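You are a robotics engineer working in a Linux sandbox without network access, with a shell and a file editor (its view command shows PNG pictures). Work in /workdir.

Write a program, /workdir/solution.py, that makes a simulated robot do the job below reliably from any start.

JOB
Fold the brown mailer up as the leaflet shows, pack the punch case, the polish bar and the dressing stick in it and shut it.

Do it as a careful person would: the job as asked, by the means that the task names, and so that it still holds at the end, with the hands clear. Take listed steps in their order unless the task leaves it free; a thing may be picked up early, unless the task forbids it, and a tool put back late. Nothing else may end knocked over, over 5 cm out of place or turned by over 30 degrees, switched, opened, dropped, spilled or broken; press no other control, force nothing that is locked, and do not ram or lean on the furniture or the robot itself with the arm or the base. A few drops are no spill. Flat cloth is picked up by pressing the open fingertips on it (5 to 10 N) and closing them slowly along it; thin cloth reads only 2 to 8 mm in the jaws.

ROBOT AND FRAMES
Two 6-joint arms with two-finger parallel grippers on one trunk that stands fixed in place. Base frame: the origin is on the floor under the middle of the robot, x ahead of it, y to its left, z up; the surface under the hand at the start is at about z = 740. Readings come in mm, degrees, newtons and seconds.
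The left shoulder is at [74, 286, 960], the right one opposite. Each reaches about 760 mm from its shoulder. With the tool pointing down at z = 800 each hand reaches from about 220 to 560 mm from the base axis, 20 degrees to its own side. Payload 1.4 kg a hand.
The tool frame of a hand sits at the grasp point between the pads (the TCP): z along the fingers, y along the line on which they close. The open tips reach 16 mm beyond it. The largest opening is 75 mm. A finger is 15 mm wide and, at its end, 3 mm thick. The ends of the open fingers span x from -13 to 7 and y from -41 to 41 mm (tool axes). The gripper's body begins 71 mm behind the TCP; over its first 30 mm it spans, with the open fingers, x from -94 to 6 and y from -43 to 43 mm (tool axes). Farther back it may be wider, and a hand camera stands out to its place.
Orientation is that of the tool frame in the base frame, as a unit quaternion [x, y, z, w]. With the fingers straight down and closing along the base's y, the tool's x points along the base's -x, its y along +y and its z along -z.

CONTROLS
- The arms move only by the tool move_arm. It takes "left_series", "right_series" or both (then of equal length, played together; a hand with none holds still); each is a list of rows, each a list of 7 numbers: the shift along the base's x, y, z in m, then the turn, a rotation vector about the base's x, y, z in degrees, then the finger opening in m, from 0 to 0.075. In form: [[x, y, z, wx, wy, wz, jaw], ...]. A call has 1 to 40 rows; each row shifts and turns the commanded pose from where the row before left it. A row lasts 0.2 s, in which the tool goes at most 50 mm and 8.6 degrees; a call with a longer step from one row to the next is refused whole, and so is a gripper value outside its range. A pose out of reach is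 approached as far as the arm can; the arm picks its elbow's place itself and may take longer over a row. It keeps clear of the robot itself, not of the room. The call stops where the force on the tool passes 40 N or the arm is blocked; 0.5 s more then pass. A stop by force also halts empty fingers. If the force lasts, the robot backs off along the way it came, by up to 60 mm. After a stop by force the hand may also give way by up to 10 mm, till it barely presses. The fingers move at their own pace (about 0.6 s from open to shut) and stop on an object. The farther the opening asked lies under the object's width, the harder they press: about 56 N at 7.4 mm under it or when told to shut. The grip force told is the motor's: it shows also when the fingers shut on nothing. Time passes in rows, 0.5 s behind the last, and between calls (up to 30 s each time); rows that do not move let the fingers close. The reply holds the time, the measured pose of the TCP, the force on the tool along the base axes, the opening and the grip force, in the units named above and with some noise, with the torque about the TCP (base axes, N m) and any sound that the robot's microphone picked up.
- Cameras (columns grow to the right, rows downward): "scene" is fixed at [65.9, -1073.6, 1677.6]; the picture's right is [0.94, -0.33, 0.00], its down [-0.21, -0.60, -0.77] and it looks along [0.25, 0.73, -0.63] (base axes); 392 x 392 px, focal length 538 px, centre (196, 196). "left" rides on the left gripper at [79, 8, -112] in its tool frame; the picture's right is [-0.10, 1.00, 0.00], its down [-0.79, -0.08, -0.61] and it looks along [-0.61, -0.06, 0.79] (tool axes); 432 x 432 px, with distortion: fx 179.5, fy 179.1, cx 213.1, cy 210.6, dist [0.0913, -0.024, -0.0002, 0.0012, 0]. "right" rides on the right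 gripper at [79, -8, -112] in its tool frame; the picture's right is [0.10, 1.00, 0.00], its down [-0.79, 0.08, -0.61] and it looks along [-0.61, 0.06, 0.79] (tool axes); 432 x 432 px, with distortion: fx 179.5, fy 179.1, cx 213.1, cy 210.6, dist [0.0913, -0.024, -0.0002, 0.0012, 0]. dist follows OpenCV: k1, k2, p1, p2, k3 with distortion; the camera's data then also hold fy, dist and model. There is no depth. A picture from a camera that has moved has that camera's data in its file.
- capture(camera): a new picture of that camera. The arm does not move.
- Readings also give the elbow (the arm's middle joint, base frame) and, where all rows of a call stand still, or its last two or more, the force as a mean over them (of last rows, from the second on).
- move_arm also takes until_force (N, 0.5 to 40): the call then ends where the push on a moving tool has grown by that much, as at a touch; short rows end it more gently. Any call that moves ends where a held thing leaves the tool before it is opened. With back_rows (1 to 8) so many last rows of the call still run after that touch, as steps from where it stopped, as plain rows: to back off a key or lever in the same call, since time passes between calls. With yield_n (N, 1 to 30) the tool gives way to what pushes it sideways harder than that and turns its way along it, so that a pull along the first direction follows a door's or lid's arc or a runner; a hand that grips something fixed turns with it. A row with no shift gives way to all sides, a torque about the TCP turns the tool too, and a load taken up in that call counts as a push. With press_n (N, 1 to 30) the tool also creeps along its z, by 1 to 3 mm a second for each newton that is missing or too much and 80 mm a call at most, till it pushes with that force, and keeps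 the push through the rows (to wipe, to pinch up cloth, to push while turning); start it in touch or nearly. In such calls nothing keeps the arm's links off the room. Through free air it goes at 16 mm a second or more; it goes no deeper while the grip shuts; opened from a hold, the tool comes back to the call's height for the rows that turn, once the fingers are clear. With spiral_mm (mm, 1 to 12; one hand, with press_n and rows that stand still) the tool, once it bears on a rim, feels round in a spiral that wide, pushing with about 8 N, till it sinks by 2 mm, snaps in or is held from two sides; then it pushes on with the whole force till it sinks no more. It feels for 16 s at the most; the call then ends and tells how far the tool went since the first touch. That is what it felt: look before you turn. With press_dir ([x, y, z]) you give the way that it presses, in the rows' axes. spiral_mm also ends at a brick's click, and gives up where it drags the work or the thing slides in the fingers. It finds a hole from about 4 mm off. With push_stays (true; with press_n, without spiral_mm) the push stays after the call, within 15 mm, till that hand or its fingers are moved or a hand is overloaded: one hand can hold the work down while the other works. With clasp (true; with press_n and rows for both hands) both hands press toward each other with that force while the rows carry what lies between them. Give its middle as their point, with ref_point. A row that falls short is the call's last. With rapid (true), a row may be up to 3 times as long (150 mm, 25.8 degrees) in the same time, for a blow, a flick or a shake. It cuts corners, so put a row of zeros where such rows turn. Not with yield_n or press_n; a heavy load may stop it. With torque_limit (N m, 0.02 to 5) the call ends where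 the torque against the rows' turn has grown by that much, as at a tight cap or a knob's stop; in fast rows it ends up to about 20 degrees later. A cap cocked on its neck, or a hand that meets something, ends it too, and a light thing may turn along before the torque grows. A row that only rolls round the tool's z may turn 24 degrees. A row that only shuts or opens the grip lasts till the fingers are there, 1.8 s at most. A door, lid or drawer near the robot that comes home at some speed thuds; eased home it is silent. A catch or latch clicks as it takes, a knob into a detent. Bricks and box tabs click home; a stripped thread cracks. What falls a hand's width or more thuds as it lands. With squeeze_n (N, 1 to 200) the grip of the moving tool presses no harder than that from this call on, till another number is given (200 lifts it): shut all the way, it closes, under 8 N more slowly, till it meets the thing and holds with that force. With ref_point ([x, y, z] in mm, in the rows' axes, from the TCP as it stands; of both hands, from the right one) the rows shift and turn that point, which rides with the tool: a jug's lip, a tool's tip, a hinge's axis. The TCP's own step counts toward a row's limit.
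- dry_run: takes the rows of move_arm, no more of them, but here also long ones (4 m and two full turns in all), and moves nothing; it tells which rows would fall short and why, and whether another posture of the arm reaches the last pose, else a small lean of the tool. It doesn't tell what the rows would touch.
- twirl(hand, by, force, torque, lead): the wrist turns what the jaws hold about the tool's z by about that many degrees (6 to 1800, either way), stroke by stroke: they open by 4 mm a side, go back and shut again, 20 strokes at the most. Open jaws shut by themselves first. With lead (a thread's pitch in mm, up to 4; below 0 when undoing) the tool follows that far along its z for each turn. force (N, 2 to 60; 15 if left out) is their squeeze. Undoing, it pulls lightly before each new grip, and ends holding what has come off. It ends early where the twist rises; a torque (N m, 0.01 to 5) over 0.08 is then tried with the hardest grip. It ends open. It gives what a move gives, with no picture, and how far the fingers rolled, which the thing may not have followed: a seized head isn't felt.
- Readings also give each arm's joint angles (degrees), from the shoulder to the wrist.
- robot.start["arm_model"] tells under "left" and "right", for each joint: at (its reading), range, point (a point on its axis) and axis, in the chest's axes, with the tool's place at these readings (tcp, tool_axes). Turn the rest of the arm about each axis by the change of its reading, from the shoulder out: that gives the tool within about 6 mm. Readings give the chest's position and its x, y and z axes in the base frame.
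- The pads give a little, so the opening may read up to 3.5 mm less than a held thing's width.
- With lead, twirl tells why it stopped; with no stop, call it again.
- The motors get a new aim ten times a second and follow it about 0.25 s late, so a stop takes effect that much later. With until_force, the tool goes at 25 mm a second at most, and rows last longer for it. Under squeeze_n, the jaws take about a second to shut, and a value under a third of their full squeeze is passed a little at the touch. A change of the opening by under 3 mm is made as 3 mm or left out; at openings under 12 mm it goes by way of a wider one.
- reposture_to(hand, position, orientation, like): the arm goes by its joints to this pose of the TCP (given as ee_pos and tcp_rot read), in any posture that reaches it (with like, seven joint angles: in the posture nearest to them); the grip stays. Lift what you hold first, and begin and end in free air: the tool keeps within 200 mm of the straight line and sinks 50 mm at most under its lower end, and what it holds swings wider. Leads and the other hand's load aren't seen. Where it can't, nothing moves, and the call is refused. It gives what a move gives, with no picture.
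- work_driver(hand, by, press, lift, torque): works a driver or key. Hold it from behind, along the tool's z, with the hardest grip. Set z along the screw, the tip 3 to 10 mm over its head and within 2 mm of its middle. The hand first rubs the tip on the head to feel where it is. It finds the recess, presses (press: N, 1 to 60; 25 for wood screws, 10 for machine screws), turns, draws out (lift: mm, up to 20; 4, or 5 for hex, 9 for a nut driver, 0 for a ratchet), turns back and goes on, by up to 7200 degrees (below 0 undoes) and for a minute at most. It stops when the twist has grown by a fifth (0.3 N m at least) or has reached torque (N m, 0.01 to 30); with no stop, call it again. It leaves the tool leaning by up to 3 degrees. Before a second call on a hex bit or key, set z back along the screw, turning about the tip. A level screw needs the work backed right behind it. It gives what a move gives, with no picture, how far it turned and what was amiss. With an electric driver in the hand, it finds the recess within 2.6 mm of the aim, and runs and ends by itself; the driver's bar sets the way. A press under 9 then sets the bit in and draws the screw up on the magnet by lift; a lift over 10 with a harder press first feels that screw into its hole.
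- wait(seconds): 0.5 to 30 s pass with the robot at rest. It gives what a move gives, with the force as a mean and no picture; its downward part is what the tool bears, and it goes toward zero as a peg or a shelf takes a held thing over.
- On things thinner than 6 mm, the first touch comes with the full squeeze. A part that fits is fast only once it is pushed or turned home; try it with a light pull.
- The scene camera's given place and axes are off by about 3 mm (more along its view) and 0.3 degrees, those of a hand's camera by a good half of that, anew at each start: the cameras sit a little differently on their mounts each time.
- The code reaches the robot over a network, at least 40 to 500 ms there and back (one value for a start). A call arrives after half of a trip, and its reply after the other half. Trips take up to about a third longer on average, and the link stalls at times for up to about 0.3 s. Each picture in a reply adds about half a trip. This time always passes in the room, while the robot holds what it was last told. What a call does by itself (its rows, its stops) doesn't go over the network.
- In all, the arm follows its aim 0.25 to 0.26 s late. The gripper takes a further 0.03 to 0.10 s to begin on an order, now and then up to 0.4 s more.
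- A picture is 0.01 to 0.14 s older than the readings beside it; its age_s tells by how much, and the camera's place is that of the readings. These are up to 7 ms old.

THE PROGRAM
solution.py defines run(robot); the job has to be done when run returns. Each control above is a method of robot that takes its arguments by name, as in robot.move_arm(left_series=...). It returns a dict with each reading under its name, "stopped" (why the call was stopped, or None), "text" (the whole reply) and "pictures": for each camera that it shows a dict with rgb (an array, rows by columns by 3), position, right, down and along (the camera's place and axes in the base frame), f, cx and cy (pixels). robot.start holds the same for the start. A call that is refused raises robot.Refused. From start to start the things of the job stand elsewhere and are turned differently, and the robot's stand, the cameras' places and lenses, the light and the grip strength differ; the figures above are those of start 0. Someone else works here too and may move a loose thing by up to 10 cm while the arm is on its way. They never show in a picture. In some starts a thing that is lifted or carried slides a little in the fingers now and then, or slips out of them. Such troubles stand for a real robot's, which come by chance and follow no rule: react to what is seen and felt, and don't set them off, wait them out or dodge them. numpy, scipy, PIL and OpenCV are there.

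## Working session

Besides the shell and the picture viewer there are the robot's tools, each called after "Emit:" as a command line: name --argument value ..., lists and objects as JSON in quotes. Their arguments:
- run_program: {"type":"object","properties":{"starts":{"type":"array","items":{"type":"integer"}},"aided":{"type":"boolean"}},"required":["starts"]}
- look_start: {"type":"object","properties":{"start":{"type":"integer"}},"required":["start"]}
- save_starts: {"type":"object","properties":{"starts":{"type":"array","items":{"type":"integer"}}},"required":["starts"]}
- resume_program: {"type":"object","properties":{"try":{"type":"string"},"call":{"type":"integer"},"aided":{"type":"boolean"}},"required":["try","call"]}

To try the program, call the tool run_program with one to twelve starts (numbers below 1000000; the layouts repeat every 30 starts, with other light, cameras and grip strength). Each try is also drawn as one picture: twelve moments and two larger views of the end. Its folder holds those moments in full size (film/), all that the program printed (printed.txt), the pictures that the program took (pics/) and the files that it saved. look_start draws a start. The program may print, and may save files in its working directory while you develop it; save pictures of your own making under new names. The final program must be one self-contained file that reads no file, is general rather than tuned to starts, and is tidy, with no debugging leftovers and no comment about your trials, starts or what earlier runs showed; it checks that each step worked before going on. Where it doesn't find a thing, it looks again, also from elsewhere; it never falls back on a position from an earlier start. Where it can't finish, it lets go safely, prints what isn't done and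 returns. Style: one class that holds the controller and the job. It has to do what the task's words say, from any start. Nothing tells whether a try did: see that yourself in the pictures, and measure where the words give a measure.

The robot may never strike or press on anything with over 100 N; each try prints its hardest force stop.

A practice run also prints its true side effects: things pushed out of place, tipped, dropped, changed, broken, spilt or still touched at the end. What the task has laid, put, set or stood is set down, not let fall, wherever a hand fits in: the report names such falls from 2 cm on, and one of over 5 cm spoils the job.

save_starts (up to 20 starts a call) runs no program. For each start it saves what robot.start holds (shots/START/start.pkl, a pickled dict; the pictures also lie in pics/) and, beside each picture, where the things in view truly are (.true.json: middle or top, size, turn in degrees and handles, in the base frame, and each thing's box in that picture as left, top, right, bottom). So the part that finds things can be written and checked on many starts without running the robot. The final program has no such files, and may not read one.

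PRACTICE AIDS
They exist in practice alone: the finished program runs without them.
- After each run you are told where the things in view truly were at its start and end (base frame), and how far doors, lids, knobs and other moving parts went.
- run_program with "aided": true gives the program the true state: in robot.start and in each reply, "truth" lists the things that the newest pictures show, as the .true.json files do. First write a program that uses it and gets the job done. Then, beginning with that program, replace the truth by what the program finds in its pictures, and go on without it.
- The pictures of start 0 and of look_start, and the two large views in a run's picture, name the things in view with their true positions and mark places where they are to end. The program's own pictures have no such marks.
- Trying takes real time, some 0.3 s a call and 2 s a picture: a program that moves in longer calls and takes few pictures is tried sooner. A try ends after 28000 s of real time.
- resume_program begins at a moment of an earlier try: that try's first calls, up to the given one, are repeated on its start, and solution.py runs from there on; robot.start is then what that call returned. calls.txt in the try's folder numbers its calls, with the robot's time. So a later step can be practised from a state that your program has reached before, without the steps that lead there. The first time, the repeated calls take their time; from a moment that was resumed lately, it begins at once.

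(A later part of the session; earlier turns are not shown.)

```bash
cd /workdir; cat src/b_pics.py
```

```text
# ------------------------------------------------------------------------------------ the pictures

# A picture with the camera's true place and axes (columns: right, down, along) and maps made from it.
View = namedtuple("View", "picture eye axes card table evidence warmth slope")
# Edges of the mailer that a view should show: points, their image normals, panels, and which have no card behind.
Edges = namedtuple("Edges", "points normals panels open")


def tints(rgb):
    """Red over green, green over blue, and the brightness of each pixel."""
    red, green, blue = np.moveaxis(cv2.GaussianBlur(rgb.astype(np.float32), (0, 0), 0.6), 2, 0)
    total = red + green + blue + 20
    return (red - green) / total, (green - blue) / total, total


def make_view(picture, eye, axes):
    rgb = picture["rgb"].astype(np.float32)
    warm, yellow, total = tints(rgb)
    card = (warm > 0.005) & (warm < 0.17) & (yellow > 0.04) & (yellow < 0.2) & (warm + 0.5 * yellow > 0.055)
    table = (warm < 0.005) & (yellow - warm > 0.04) & (yellow > -0.025) & (yellow < 0.11) & (total > 100)
    evidence = cv2.pyrDown(np.float32(card) - (table | ~card & (total > 250)))
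    light = np.log(cv2.GaussianBlur(rgb, (0, 0), 0.8) + 15)
    dx, dy = (cv2.Sobel(light, -1, *order, scale=1 / 8) for order in ((1, 0), (0, 1)))
    slope = np.dstack([(dx * dx).mean(2), (dx * dy).mean(2), (dy * dy).mean(2)])
    return View(picture, eye, axes, np.float32(card), np.float32(table), evidence,
                rgb @ np.float32([1, -0.5, -0.5]), slope)


def paint(view, name):
    """The pixels with the colour that tells a pack."""
    warm, yellow, _ = tints(view.picture["rgb"])
    return {"punch case": (warm > 0.2) & (yellow < 0.08), "polish bar": (yellow < -0.12) & (warm < -0.04),
            "dressing stick": (yellow > 0.15) & (yellow - warm > 0.13)}[name].astype(np.float32)


def project(view, points):
    """Pixels of points; those behind the camera or far to its side land outside the picture."""
    picture, local = view.picture, (points - view.eye) @ view.axes
    x, y = np.moveaxis(local[..., :2] / np.maximum(local[..., 2:], 1), -1, 0)
    k1, k2, p1, p2, _ = picture.get("dist", np.zeros(5))
    r2 = np.minimum(x * x + y * y, 3.2)
    gain = 1 + k1 * r2 + k2 * r2 * r2 + 2 * np.clip(p1 * y + p2 * x, -0.1, 0.1)
    return np.stack([picture["f"] * (x * gain + p2 * r2) + picture["cx"],
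                     picture.get("fy", picture["f"]) * (y * gain + p1 * r2) + picture["cy"]], -1)


def sample(image, pixels):
    """The image at an array (rows, columns, 2) of pixels; zero outside it."""
    return cv2.remap(image, np.clip(pixels, -9, 9999).astype(np.float32), None, cv2.INTER_LINEAR)


def visible_edges(view, frames, chosen=slice(None)):
    """Those of the chosen samples of the panels' rims that should show as an edge in this view."""
    panels, faces = RIM_PANEL[chosen], frames.turns[..., 2]
    points = placed(frames, panels, RIM[chosen])
    outward = placed(frames, panels, RIM[chosen] + RIM_OUT[chosen]) - points
    face, ray = faces[panels], points - view.eye
    along = np.cross(face, outward)
    across = unit(np.cross(ray, along))
    across *= np.sign((across * outward).sum(1))[:, None]
    gap = across * (2 * norm(ray) / view.picture["f"])[:, None]
    inside, depth = first_hit(view.eye, points - gap, frames)
    outside, beyond = first_hit(view.eye, points + gap, frames)
    steps = (abs((faces[outside] * face).sum(1)) < 0.8) | ((beyond - np.minimum(depth, 9)) * norm(ray) > 20)
    points = points + HALF * face * np.sign((across * face).sum(1))[:, None]
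    pixels = project(view, points)
    seen = (inside == panels) & (outside != panels) & ((outside < 0) | steps) & (beyond > 0.97)
    seen &= (pixels > 3).all(1) & (pixels < np.array(view.card.shape[::-1]) - 4).all(1)
    tangent, out = project(view, points + along) - pixels, project(view, points + across) - pixels
    normals = unit(tangent[:, ::-1] * (1, -1))
    normals *= np.sign((normals * out).sum(1))[:, None]
    seen &= norm(tangent) * norm(ray) / view.picture["f"] > 0.3
    return Edges(points[seen], normals[seen], panels[seen], outside[seen] < 0)


def profile(view, edges, offsets):
    """Pixels across each edge, and how steeply the picture changes there in that direction."""
    pixels = project(view, edges.points)[:, None] + offsets[:, None] * edges.normals[:, None]
    nx, ny = edges.normals.T
    weights = np.stack([nx * nx, 2 * nx * ny, ny * ny], 1)[:, None]
    return pixels, np.sqrt(np.maximum((sample(view.slope, pixels) * weights).sum(2), 0))


def find_edges(view, edges, reach):
    """Where the picture has each edge, within reach pixels, and the weight that finding deserves."""
    offsets = np.arange(-reach - 4, reach + 4.1, 0.5)
    pixels, slope = profile(view, edges, offsets)
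    card, table = (np.cumsum(sample(image, pixels), 1) for image in (view.card, view.table))
    at, rows = np.arange(8, len(offsets) - 8), np.arange(len(pixels))
    card_in, card_out = (card[:, at - 2] - card[:, at - 8]) / 6, (card[:, at + 7] - card[:, at + 1]) / 6
    table_out = (table[:, at + 7] - table[:, at + 1]) / 6
    farther = 0.2 * abs(offsets[at]) / reach

    # Card against the table: the middle of the change in colour.
    score = card_in * table_out * edges.open[:, None] - farther
    sharp, best = score.max(1) > 0.5, at[score.argmax(1)]
    run = sample(view.warmth, pixels)[rows[:, None], best[:, None] + np.arange(-8, 9)]
    first, last = run[:, :3].mean(1, keepdims=True), run[:, -3:].mean(1, keepdims=True)
    by_colour = offsets[best] - 4.25 + 0.5 * np.clip((run - last) / (first - last + 1e-3), -0.2, 1.2).sum(1)

    # Card against anything else: the steepest change.
    peaks = (slope[:, at] >= slope[:, at - 1]) & (slope[:, at] >= slope[:, at + 1])
    score = np.minimum(slope[:, at] / 0.08, 1) * peaks * card_in * np.maximum(card_out, edges.open[:, None])
    score -= 2 * farther
    offset = np.where(sharp, by_colour, offsets[at[score.argmax(1)]])
    weight = np.where(sharp, 1.0, 0.4 * (score.max(1) > 0.25))
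    return project(view, edges.points) + offset[:, None] * edges.normals, weight


def edge_system(view, frames, nudged, reach, sharp_only=False):
    """Equations that pull the model onto a view: one column for each nudged state, six for the camera."""
    edges = visible_edges(view, frames)
    if not len(edges.points):
        return np.zeros((0, len(nudged) + 6)), np.zeros(0), np.zeros(0)
    found, weight = find_edges(view, edges, reach)
    points, pixels = edges.points, project(view, edges.points)
    pull = np.stack([((project(view, points + d) - pixels) * edges.normals).sum(1) for d in EYE], 1)
    local = np.einsum("nji,nj->ni", frames.turns[edges.panels], points - frames.shifts[edges.panels])
    columns = [((placed(other, edges.panels, local) - points) * pull).sum(1) for other in nudged]
    rows = np.column_stack(columns + [-pull, -np.radians(np.cross(points - view.eye, pull))])
    used = weight > (0.9 if sharp_only else 0)
    return rows[used], ((found - pixels) * edges.normals).sum(1)[used], weight[used]


def robust_step(rows, misses, weight, scale, doubt, strayed):
    """Least squares that outliers do not sway, held by doubt to where it was before it strayed."""
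    step = np.zeros(rows.shape[1])
    for width in scale * np.array([4, 2, 1, 1, 1]):
        trust = (weight / 0.7) ** 2 / (1 + ((misses - rows @ step) / width) ** 2) ** 2
        information = rows.T @ (rows * trust[:, None]) + np.diag(doubt ** -2.0)
        step = np.linalg.solve(information, rows.T @ (trust * misses) - strayed / doubt ** 2)
    return step, information


def fit_camera(view, place):
    """The view with its camera moved to where it saw the flat blank from, and how well that is known."""
    doubt, strayed = np.array([30.0] * 3 + [8.0] * 3), np.zeros(6)
    for reach in (16, 12, 8, 5, 3, 3):
        rows, misses, weight = edge_system(view, panel_frames(place, FLAT), [], reach, True)
        step, information = robust_step(rows, misses, weight, max(1, reach / 4), doubt, strayed)
        view = view._replace(eye=view.eye + step[:3], axes=rot(step[3:]) @ view.axes)
        strayed += step
    return view, information, np.sum(abs(misses) < 1)


def fit_mailer(views, place, angles, doubts, reaches=(10, 6, 4, 3)):
    """The place and crease angles near those given that fit the views best."""
    size = 3 + len(CREASES)
    doubt = np.r_[10, 10, 3, [doubts[name] for name in CREASES], np.tile([0.8] * 3 + [0.15] * 3, len(views))]
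    strayed = np.zeros(len(doubt))
    for reach in reaches:
        nudged = [panel_frames(place + nudge, angles) for nudge in EYE]
        nudged += [panel_frames(place, {**angles, name: angles[name] + 1}) for name in CREASES]
        systems = [edge_system(view, panel_frames(place, angles), nudged, reach) for view in views]
        rows = np.hstack([np.vstack([system[0][:, :size] for system in systems]),
                          block_diag(*[system[0][:, size:] for system in systems])])
        misses, weight = (np.concatenate([system[i] for system in systems]) for i in (1, 2))
        step = robust_step(rows, misses, weight, max(1, reach / 4), doubt, strayed)[0]
        strayed += step
        place, angles = place + step[:3], {name: angles[name] + turn for name, turn in zip(CREASES, step[3:])}
        views = [view._replace(eye=view.eye + moved[:3], axes=rot(moved[3:]) @ view.axes)
                 for view, moved in zip(views, step[size:].reshape(-1, 6))]
    return place, angles


def agreement(views, place, angles, chosen=slice(None)):
    """How well the mailer explains the views: it should cover card alone, and its chosen rims should show."""
    frames, score = panel_frames(place, angles), 0.0
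    corners = placed(frames, CORNER_PANEL, CORNERS)
    for view in views:
        cover, pixels = np.zeros_like(view.evidence), np.int32(np.clip(8 * project(view, corners), -9e4, 9e4))
        for outline in np.split(pixels, np.flatnonzero(np.diff(CORNER_PANEL)) + 1):
            cv2.fillPoly(cover, [outline], 1, shift=4)
        score += 0.1 * np.vdot(cover, view.evidence)
        edges = visible_edges(view, frames, chosen)
        if len(edges.points):
            score += np.clip(profile(view, edges, np.arange(-2, 3))[1].max(1) / 0.04 - 1.25, -1, 1).sum()
    return score


def scan_creases(views, place, angles, names):
    """Swings these creases in turn to where they agree best with the views, if those tell."""
    for name in names:
        moved = np.isin(RIM_PANEL, [NUMBER[panel] for panel in PANELS if name in lineage(panel)])
        trials = np.r_[angles[name], -16 * (name[0] in ("front ear", "back ear", "wing")):112:4]
        scores = [agreement(views, place, {**angles, name: angle}, moved) for angle in trials]
        angles = {**angles, name: trials[np.argmax(scores - 0.2 * np.minimum(abs(trials - trials[0]), 30))]}
    return angles


def track_mailer(views, place, angles, unsure, fixed):
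    """How well the mailer agrees with the views, its place and its crease angles, all found from a guess."""
    starts = place, search_place(views[:2], place, angles, 120, 40)[0]
    place = max((search_place(views, start, angles, 40, 16) for start in starts), key=lambda found: found[1])[0]
    angles = scan_creases(views, place, angles, unsure)
    doubts = {name: 0.3 if name in fixed else 6 if name in unsure else 2 for name in CREASES}
    place, angles = fit_mailer(views, place, angles, doubts)
    return agreement(views, place, angles), place, angles


def outline_found(views, place, angles):
    """The share of the mailer's outline that the views show where it should be."""
    found = []
    for view in views:
        edges = visible_edges(view, panel_frames(place, angles))
        if len(edges.points):
            pixels, weight = find_edges(view, edges, 4)
            found += list(((norm(pixels - project(view, edges.points)) < 1.5) & (weight > 0))[edges.open])
    return sum(found) / (len(found) + 20)


def search_place(views, place, angles, reach, swing):
    """The place within reach and swing where the outline best parts card from table, and its score."""
    frames, probes = panel_frames(place, angles), []
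    turn, origin = mailer_frame(place)
    for view in views:
        if reach > 100:
            points = np.vstack([placed(frames, RIM_PANEL, RIM + depth * RIM_OUT)[::3] for depth in (-18, 18)])
        else:
            edges = visible_edges(view, frames)
            rim, ray = edges.points[edges.open][::2], edges.points[edges.open][::2] - view.eye
            out = edges.normals[edges.open][::2] @ view.axes[:, :2].T * norm(ray)[:, None] / view.picture["f"]
            points = np.vstack([rim + depth * out for depth in (-9, -3, 3, 9)])
        if len(points):
            sign = np.where(first_hit(view.eye, points, frames)[0] >= 0, 1.0, -1.0)
            probes.append((view, view.card - view.table, (points - origin) @ turn, sign))
    best, step = (0.0, tuple(place)), reach / 7
    for count in (7, 3, 3):
        x0, y0, yaw0 = best[1]
        grid = np.arange(-count, count + 1)
        shifts = np.array([(x0 + step * i, y0 + step * j, TABLE) for i in grid for j in grid])
        for yaw in yaw0 + grid * step * swing / reach:
            scores = sum(sample(image, project(view, shifts[:, None] + points @ rz(yaw).T)) @ sign
                         for view, image, points, sign in probes) + np.zeros(len(shifts))
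            best = max(best, (scores.max(), (*shifts[scores.argmax(), :2], yaw)))
        step /= 3
    return np.array(best[1]), best[0] / max(1, sum(len(probe[3]) for probe in probes))


def fit_arms(sightings, errors, place):
    """The arms' errors and the blank's place that explain best from where the cameras saw the blank.

    A sighting holds the shot, its view as fit_camera moved it, how well that is known, and the place
    that the blank was taken to have.  Also returns how far off each sighting stays, in standard errors.
    """
    size, whitening = len(ARM_ERROR), []
    for shot, view, information, _ in sightings:
        points, axes = arm_chain(shot.side, shot.q)[:2]
        play = 0.1 * np.hstack([np.radians(np.cross(axes, view.eye - points)), axes])
        scatter = np.linalg.inv(information) + play.T @ play + np.diag([0.3] * 3 + [0.03] * 3) ** 2
        whitening.append(np.linalg.inv(np.linalg.cholesky(scatter)))

    def unpack(values):
        return {1: values[:size], -1: values[size:2 * size]}, values[2 * size:]

    def misses(values):
        errors, place = unpack(values)
        for (shot, view, _, taken), white in zip(sightings, whitening):
            eye, axes = true_camera(shot, errors[shot.side])
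            turn = rz(taken[2] - place[2])
            eye = turn @ (eye - mailer_frame(place)[1]) + mailer_frame(taken)[1]
            yield white @ np.r_[eye - view.eye, rot_vector(turn @ axes @ view.axes.T)]

    values = np.r_[errors[1], errors[-1], place]
    for width in (100, 20, 6):
        trust = [1 / np.hypot(1, (norm(miss) / width) ** 2) for miss in misses(values)]
        values = least_squares(lambda v: np.r_[np.ravel([t * miss for t, miss in zip(trust, misses(v))]),
                                               v[:2 * size] / np.tile(ARM_ERROR, 2)], values, max_nfev=2).x
    return *unpack(values), norm(np.array(list(misses(values))))


def on_map(outlines, margin=0):
    """The cells of the floor map within margin of these polygons."""
    mask = np.zeros(CELLS.shape[:2], np.uint8)
    for outline in outlines:
        corners = [np.round((outline[:, 1::-1] - CELLS[0, 0, 1::-1]) / CELL).astype(np.int32)]
        cv2.polylines(cv2.fillPoly(mask, corners, 1), corners, True, 1, 1 + int(2 * margin / CELL))
    return mask > 0


def footprint(place, names=tuple(PANELS)):
    """The outlines of flat panels on the table."""
    return [PANELS[name].outline @ rz(place[2])[:2, :2].T + place[:2] for name in names]


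def pack_outline(name, place):
    corners = np.array([(1, 1), (-1, 1), (-1, -1), (1, -1)]) * PACKS[name][:2] / 2
    return corners @ rz(place[2])[:2, :2].T + place[:2]


def map_floor(views, place):
    """Where the table top is free of all but the flat blank and the packs."""
    bare = sum(sample(view.table, project(view, CELLS)) > 0.6 for view in views) >= 2
    bare = cv2.morphologyEx(np.uint8(bare), cv2.MORPH_OPEN, np.ones((3, 3))) > 0
    floor = np.uint8(bare | on_map(footprint(place)))
    floor = cv2.morphologyEx(floor, cv2.MORPH_CLOSE, cv2.getStructuringElement(cv2.MORPH_ELLIPSE, (19, 19)))
    floor[:np.argmax(bare.sum(1) * CELL > 200)] = 0
    return floor > 0


def find_pack(view, name, floor):
    """How well the view shows a pack lying on the floor map, and its x, y and turn."""
    height, (rim, normals) = PACKS[name][2], rim_samples(pack_outline(name, ZERO), 8)
    colour = paint(view, name)
    ground = np.maximum(view.table, cv2.morphologyEx(view.card * (1 - colour), cv2.MORPH_OPEN, np.ones((7, 7))))
    marked = sample(colour, project(view, CELLS + height * UP)) * floor
    count, _, sizes, middles = cv2.connectedComponentsWithStats(cv2.dilate(np.uint8(marked > 0.5), None, iterations=3))

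    def scores(centres, yaw, depths):
        points, out = centres[:, None] + (rim * (1, 1, 0)) @ rz(yaw).T, normals @ rz(yaw).T
        points[..., 2] += height * (((view.eye - points) * out).sum(2) < 0)
        return sum(sample(ground, project(view, points + depth * out))
                   - sample(ground, project(view, points - depth * out)) for depth in depths).mean(1) / len(depths)

    found = [(0.0, (0, 0, 0))]
    for blob in 1 + np.argsort(-sizes[1:, cv2.CC_STAT_AREA])[:3]:
        best = (-1, (*(CELLS[0, 0, :2] + CELL * middles[blob, ::-1]), 0))
        for step, steps, turns, depths in ((6, 7, range(0, 180, 6), (8,)), (2, 3, range(-6, 7, 2), (2, 5)),
                                           (0.7, 2, (-1.4, -0.7, 0, 0.7, 1.4), (1, 2.5, 4))):
            x0, y0, yaw0 = best[1]
            grid = step * np.arange(-steps, steps + 1)
            centres = np.array([(x0 + dx, y0 + dy, TABLE) for dx in grid for dy in grid])
            trials = {yaw0 + turn: scores(centres, yaw0 + turn, depths) for turn in turns}
            best = max((score.max(), (*centres[score.argmax(), :2], yaw)) for yaw, score in trials.items())
        x, y, yaw = best[1]
        top = np.mgrid[-0.48:0.48:21j, -0.45:0.45:7j, 1:2].T[0] * PACKS[name] @ rz(yaw).T + (x, y, TABLE)
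        if 0.1 < sample(colour, project(view, top)).mean() < 0.85:      # each pack has a label
            found.append((scores(np.array([(x, y, TABLE)]), yaw, (5,))[0], best[1]))
    return max(found)
```

```bash
cd /workdir; cat dv/dev.py dv/r2.py; cat mk.sh res.sh sm.sh lc2.sh mv.sh; cat v/sub.py; cat v/j.py; ls runs | tail -12
```

```text
import pickle, builtins, time, traceback, sys
np.set_printoptions(precision=1, suppress=True, linewidth=200)
_LOG = []
def log(*a):
    _LOG or _LOG.append(open('log.txt', 'w')); builtins.print(*a, file=_LOG[0], flush=True)
def short(n): return n if isinstance(n, str) else 'lr'[n[1] < 0] + ''.join(w[:2] for w in n[0].split())
def crease_of(name):
    side = 1 if 'left' in name else -1 if 'right' in name else 0
    for key in ('front ear', 'back ear', 'wing', 'outer', 'top', 'inner', 'tuck', 'lid', 'front', 'back'):
        if key in name: return (key, side) if side else key
def read_truth(things):
    T = {t['name']: t for t in things}; m = T.get('brown mailer')
    place = m and np.array([*m['centre'][:2], (m['yaw'] + 270) % 360 - 180])
    angles = {crease_of(n): t['now'] for n, t in T.items() if 'now' in t and 'mailer' in n}
    packs = {n: np.array([*t['centre'], t['yaw'], t['tilt']]) for n, t in T.items() if n in PACKS}
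    return place, angles, packs, m and m['tilt']
class Spy:
    def __init__(s, robot): s.r = robot; s.start = robot.start; s.Refused = robot.Refused; s.n = 0; s.place = None; s.angles = dict(FLAT); s.packs = {}; s.told = dict(FLAT); s.toldplace = np.zeros(3); s.t = 0; s.take(s.start)
    def take(s, r):
        s.t = r.get('time', s.t)
        if 'truth' not in r: return
        place, angles, packs, tilt = read_truth(r['truth']); s.angles.update(angles); s.packs.update(packs); s.tilt = tilt
        if place is not None: s.place = place
        ch = [f'{short(k)}={v:.0f}' for k, v in s.angles.items() if abs(v - s.told[k]) > 2.5]
        s.told.update({k: v for k, v in s.angles.items() if abs(v - s.told[k]) > 2.5})
        if s.place is not None and abs((s.place - s.toldplace) * [1, 1, 2]).max() > 3: s.toldplace = s.place; ch.append(f'm={s.place.astype(int)}')
        if tilt and tilt > 3: ch.append(f'tilt={tilt}')
        if ch: log(f'   > {s.n}', *ch)
    def __getattr__(s, name):
        def call(**k):
            r = getattr(s.r, name)(**k); s.n += 1; s.take(r)
            extra = [l[:110] for l in r['text'].split('\n') if l and not l.startswith(('stops so far', 'left_', 'right_', 'chest', 'time', 'left joints', 'right joints'))]
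            if name != 'capture' and extra: log(f'   !! {s.n}', extra)
            return r
        return call
class Dev(Packer):
    def __init__(s, robot):
        s.record = []; s.lag = []; s.scenes = []; s.looks = []; s.gauge = None; s.states = {}; s.moves = open('moves.txt', 'w'); super().__init__(Spy(robot))
    def shoot(s, side):
        shot = super().shoot(side); r = s.robot
        s.record.append(dict(n=r.n, side=side, q=shot[1], mount=shot[3:], meta={k: v for k, v in shot[2].items() if k != 'rgb'}, png=cv2.imencode('.png', shot[2]['rgb'])[1], truth=(r.place, dict(r.angles), dict(r.packs)), belief=(s.place.copy(), dict(s.angles)), error=s.error, jaw=s.opening(side), where=[f.name for f in traceback.extract_stack()[-7:-1]]))
        return shot
    def travel(s, side, *a, **k):
        super().travel(side, *a, **k)
        if k.get('hold'): s.lag += [(h, s.joints_to(h, s.aim[h]), s.joints(h), s.trend[h].copy()) for h in (SIDES if k.get('other') else [side])]
    EXTRA = [(440, 150, 1010, 14, 12, 0, 75), (360, 230, 930, 10, 22, -75, 75), (290, 130, 900, 25, 15, -20, 75)]
    def calibrate(s, shots):
        ok = super().calibrate(shots); s.gauge = s.robot.place is not None and (s.place.copy(), s.robot.place.copy()); log('cal', ok, s.place, s.robot.place); return ok
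    def mapped(s, p):
        a, b = s.gauge; d = a[2] - b[2]; return np.r_[rz(d)[:2, :2] @ (p[:2] - b[:2]) + a[:2], p[2] + d]
    STOP, LIMIT, SNAP, SNAPCAM = (), 9, (), ()
    KEEP = 'error aim sent trend trim clicks place angles packs packed clicked locked lead stations floor tries gauge'.split()
    def snapshot(s):
        d = {k: getattr(s, k) for k in s.KEEP}; d['aim'] = {h: tuple(p) for h, p in s.aim.items()}; r = s.robot
        s.states[r.n] = pickle.dumps((d, (r.n, r.place, r.angles, r.packs)))
    def restore(s, blob):
        import base64, zlib
        d, (r) = pickle.loads(zlib.decompress(base64.b64decode(blob))); s.__dict__.update(d); s.aim = {h: Pose(*p) for h, p in s.aim.items()}
        s.robot.n, s.robot.place, s.robot.angles, s.robot.packs = r; s.get_ready = lambda: None
    def play(s, steps, squeeze=None):
        st = [f for f in traceback.extract_stack()[:-1] if f.name not in ('move', 'travel', 'play', 'work', '<lambda>', 'both', 'run')]
        try: super().play(steps, squeeze)
        finally:
            back = rz(-s.place[2]); out = []
            for h in steps:
                p, a = s.pose(h), steps[h][-1]; tip = lambda p: back @ (p.tcp + p.axes @ TIP - mailer_frame(s.place)[1])
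                out.append(f"{HAND[h][0]} at{tip(a).round().astype(int)} e{tip(p) - tip(a)} r{(back @ rot_vector(p.axes @ a.axes.T)).round().astype(int)} F{(back @ s.reading[HAND[h] + '_force']).round().astype(int)} j{s.opening(h):.1f}/{s.reading[HAND[h] + '_gripper_force']:.0f}")
            s.moves.write(re.sub(r'\[ ', '[', re.sub(' +', ' ', f"{s.robot.n} {st[-1].name}:{st[-1].lineno} " + ' '.join(out))) + '\n'); s.moves.flush()
        if st[-1].name in s.SNAP:
            for h in s.SNAPCAM or steps: s.shoot(h) if h else s.scene()
    def next_step(s):
        s.snapshot(); st = super().next_step(); log(f'== {s.robot.n} t={s.robot.t:.0f}', st and st[0])
        return None if st and (any(w in st[0] for w in s.STOP) or s.tries[st[0]] >= s.LIMIT) else st
    def look_for(s, name):
        super().look_for(name); t = s.robot.packs.get(name); log('   pack', name[:5], s.packs[name], 'true', t)
    def scene(s):
        p = s.robot.capture(camera='scene')['pictures']['scene']
        s.scenes.append(dict(n=s.robot.n, meta={k: v for k, v in p.items() if k != 'rgb'}, png=cv2.imencode('.png', p['rgb'])[1]))
    def look(s, before, troubled=False):
        first = len(s.record); was = s.place; t = time.process_time()
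        try: super().look(before, troubled)
        finally:
            r = s.robot; aided = r.place is not None; truth = s.mapped(r.place) if aided and s.gauge else s.place
            if aided: off = ' '.join(f'{short(n)}={v:.0f}({r.angles[n]:.0f})' for n, v in s.angles.items() if abs(v - r.angles[n]) > (2.5 if n in ('front', 'back') else 5) and n[1] not in s.locked)
            else: off = ' '.join(f'{short(n)}={v:.0f}' for n, v in s.angles.items() if abs(v - before[n]) > 2.5)
            log('   look', s.place, 'off truth', s.place - truth, 'at', s.place.round().astype(int), off, f'again{len(s.record) - first}' * (len(s.record) - first > 6))
            s.looks.append(dict(first=first, count=len(s.record) - first, place=s.place, truth=truth, locked=list(s.locked), packed=list(s.packed), before=before, angles=dict(s.angles), cpu=time.process_time() - t)); s.save()
    def save(s): pickle.dump(dict(record=s.record, lag=s.lag, error=s.error, scenes=s.scenes, looks=s.looks, gauge=s.gauge, floor=s.floor, stations=s.stations, lead=s.lead, states=s.states), open('rec.pkl', 'wb'))
def run(robot):
    d = Dev(robot)
    try:
        if 'STATE' in globals(): d.restore(STATE)
        else: d.scene()
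        job(d); log('DONE', dict(d.tries))
    except Exception: log(traceback.format_exc()[-300:]); d.let_go()
    finally: d.save()
def job(d): d.work()
#!/bin/bash
cd /workdir; cat "$@" > solution.py; python3 -c "import ast;ast.parse(open('solution.py').read())"
#!/bin/bash
# res.sh RUN CALL [extra files]: build for resume_program
cd /workdir; python3 -c "
import pickle,zlib,base64
R=pickle.load(open('runs/$1/rec.pkl','rb')); print('STATE =',repr(base64.b64encode(zlib.compress(R['states'][$2])).decode()))" > v/state.py
./mk.sh src/*.py dv/dev.py dv/r2.py v/state.py "${@:3}"
#!/bin/bash
# sm.sh PREFIX: one line of steps for each try, with the tracker's misses
cd /workdir; python3 - $1 <<'PY'
import sys,re,glob,itertools
S={'take the blank to where I ':'>','slide the ':'s:','crease the front wall':'CF','raise the front wall':'RF','raise the back wall':'RB','fold the left ears in':'EL','fold the right ears in':'ER','stand the front wall up':'SF','stand the back wall up':'SB','roll the right wall in':'WR','roll the left wall in':'WL','pack the ':'p:','bend the left wing':'GL','bend the right wing':'GR','bend the tuck flap':'T','shut the lid':'LID','punch case':'pu','polish bar':'po','dressing stick':'dr'}
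for d in sorted(glob.glob(f'runs/{sys.argv[1]}*')):
    out=[]; last=''
    for l in open(d+'/log.txt'):
        if m:=re.match(r'== (\d+) t=(\d+) (.*)',l):
            w=m[3]
            for a,b in S.items(): w=w.replace(a,b)
            out.append(f'{w}@{m[1]}')
        elif m:=re.match(r' +look .*off truth \[(.*)\] at \[.*\] (.*)',l):
            e=[float(x) for x in m[1].split()]
            if len(sys.argv)<3 and m[2].strip() and '(' in m[2] or 'again' in m[2]: out[-1]+='{'+m[2].strip()+'}'
        elif not re.match(r' +(>|!!|pack)|cal|DONE',l): last=l.strip()[:100] or last
    print(d[5:],' '.join(out),last,open(d+'/printed.txt').read().strip()[:400].replace('\n',' | '))
PY
#!/bin/bash
# lc2.sh RUN a b [width]: compact log without the look noise
cd /workdir; ./lc.sh $1 ${2:-0} ${3:-9999} ${5:-1} | sed -E 's/look \[[^]]*\] off truth \[[^]]*\] //; s/stopped in row [0-9]+ //g; s/; the commanded pose is now the measured one//g; s/the readings are from after[^|]*//g; s/approached as far as the arm can//g; s/the held thing left the tool/LEFT/g; s/take the blank to where I/to:/' | cut -c1-${4:-600}
#!/bin/bash
# mv.sh RUN a b: moves and truth changes between two calls
cd /workdir; (cat runs/$1/moves.txt; grep -E '^ +(>|!!)' runs/$1/log.txt | sed -E 's/^ +(>|!!) ([0-9]+)/\2   =>/' | cut -c1-120) | awk -v a=$2 -v b=$3 '$1>=a && $1<=b' | sort -s -n -k1,1
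def sub(f,*pairs):
    f='/workdir/'+f; s=open(f).read()
    for a,b in zip(pairs[::2],pairs[1::2]):
        assert a in s,(f,a); s=s.replace(a,b)
    open(f,'w').write(s)
def put(f,first,after,text):
    f='/workdir/'+f; s=open(f).read(); a=s.index(first); b=s.index(after,a+1) if after else len(s); open(f,'w').write(s[:a]+text+s[b:])
def job(d):
    side=1; self=d
    def split(side,*path,**k):
        if len(path)==7 and not k:
            for p in path:
                Packer.move(d,side,p); d.scene(); log(d.robot.n, np.round(d.reading['left_joint angles']), np.round(d.joints_to(1,p)), np.round(d.reading['left_elbow']), d.reading['left_force'])
            raise StopIteration
        Packer.move(d,side,*path,**k)
    d.move=split
    try: self.crease_side(side)
    except StopIteration: d.shoot(-1)
098_start23
099_start1
100_start13
101_start30
101_start32
101_start33
101_start35
101_start36
101_start38
101_start39
101_start40
102_start30
```

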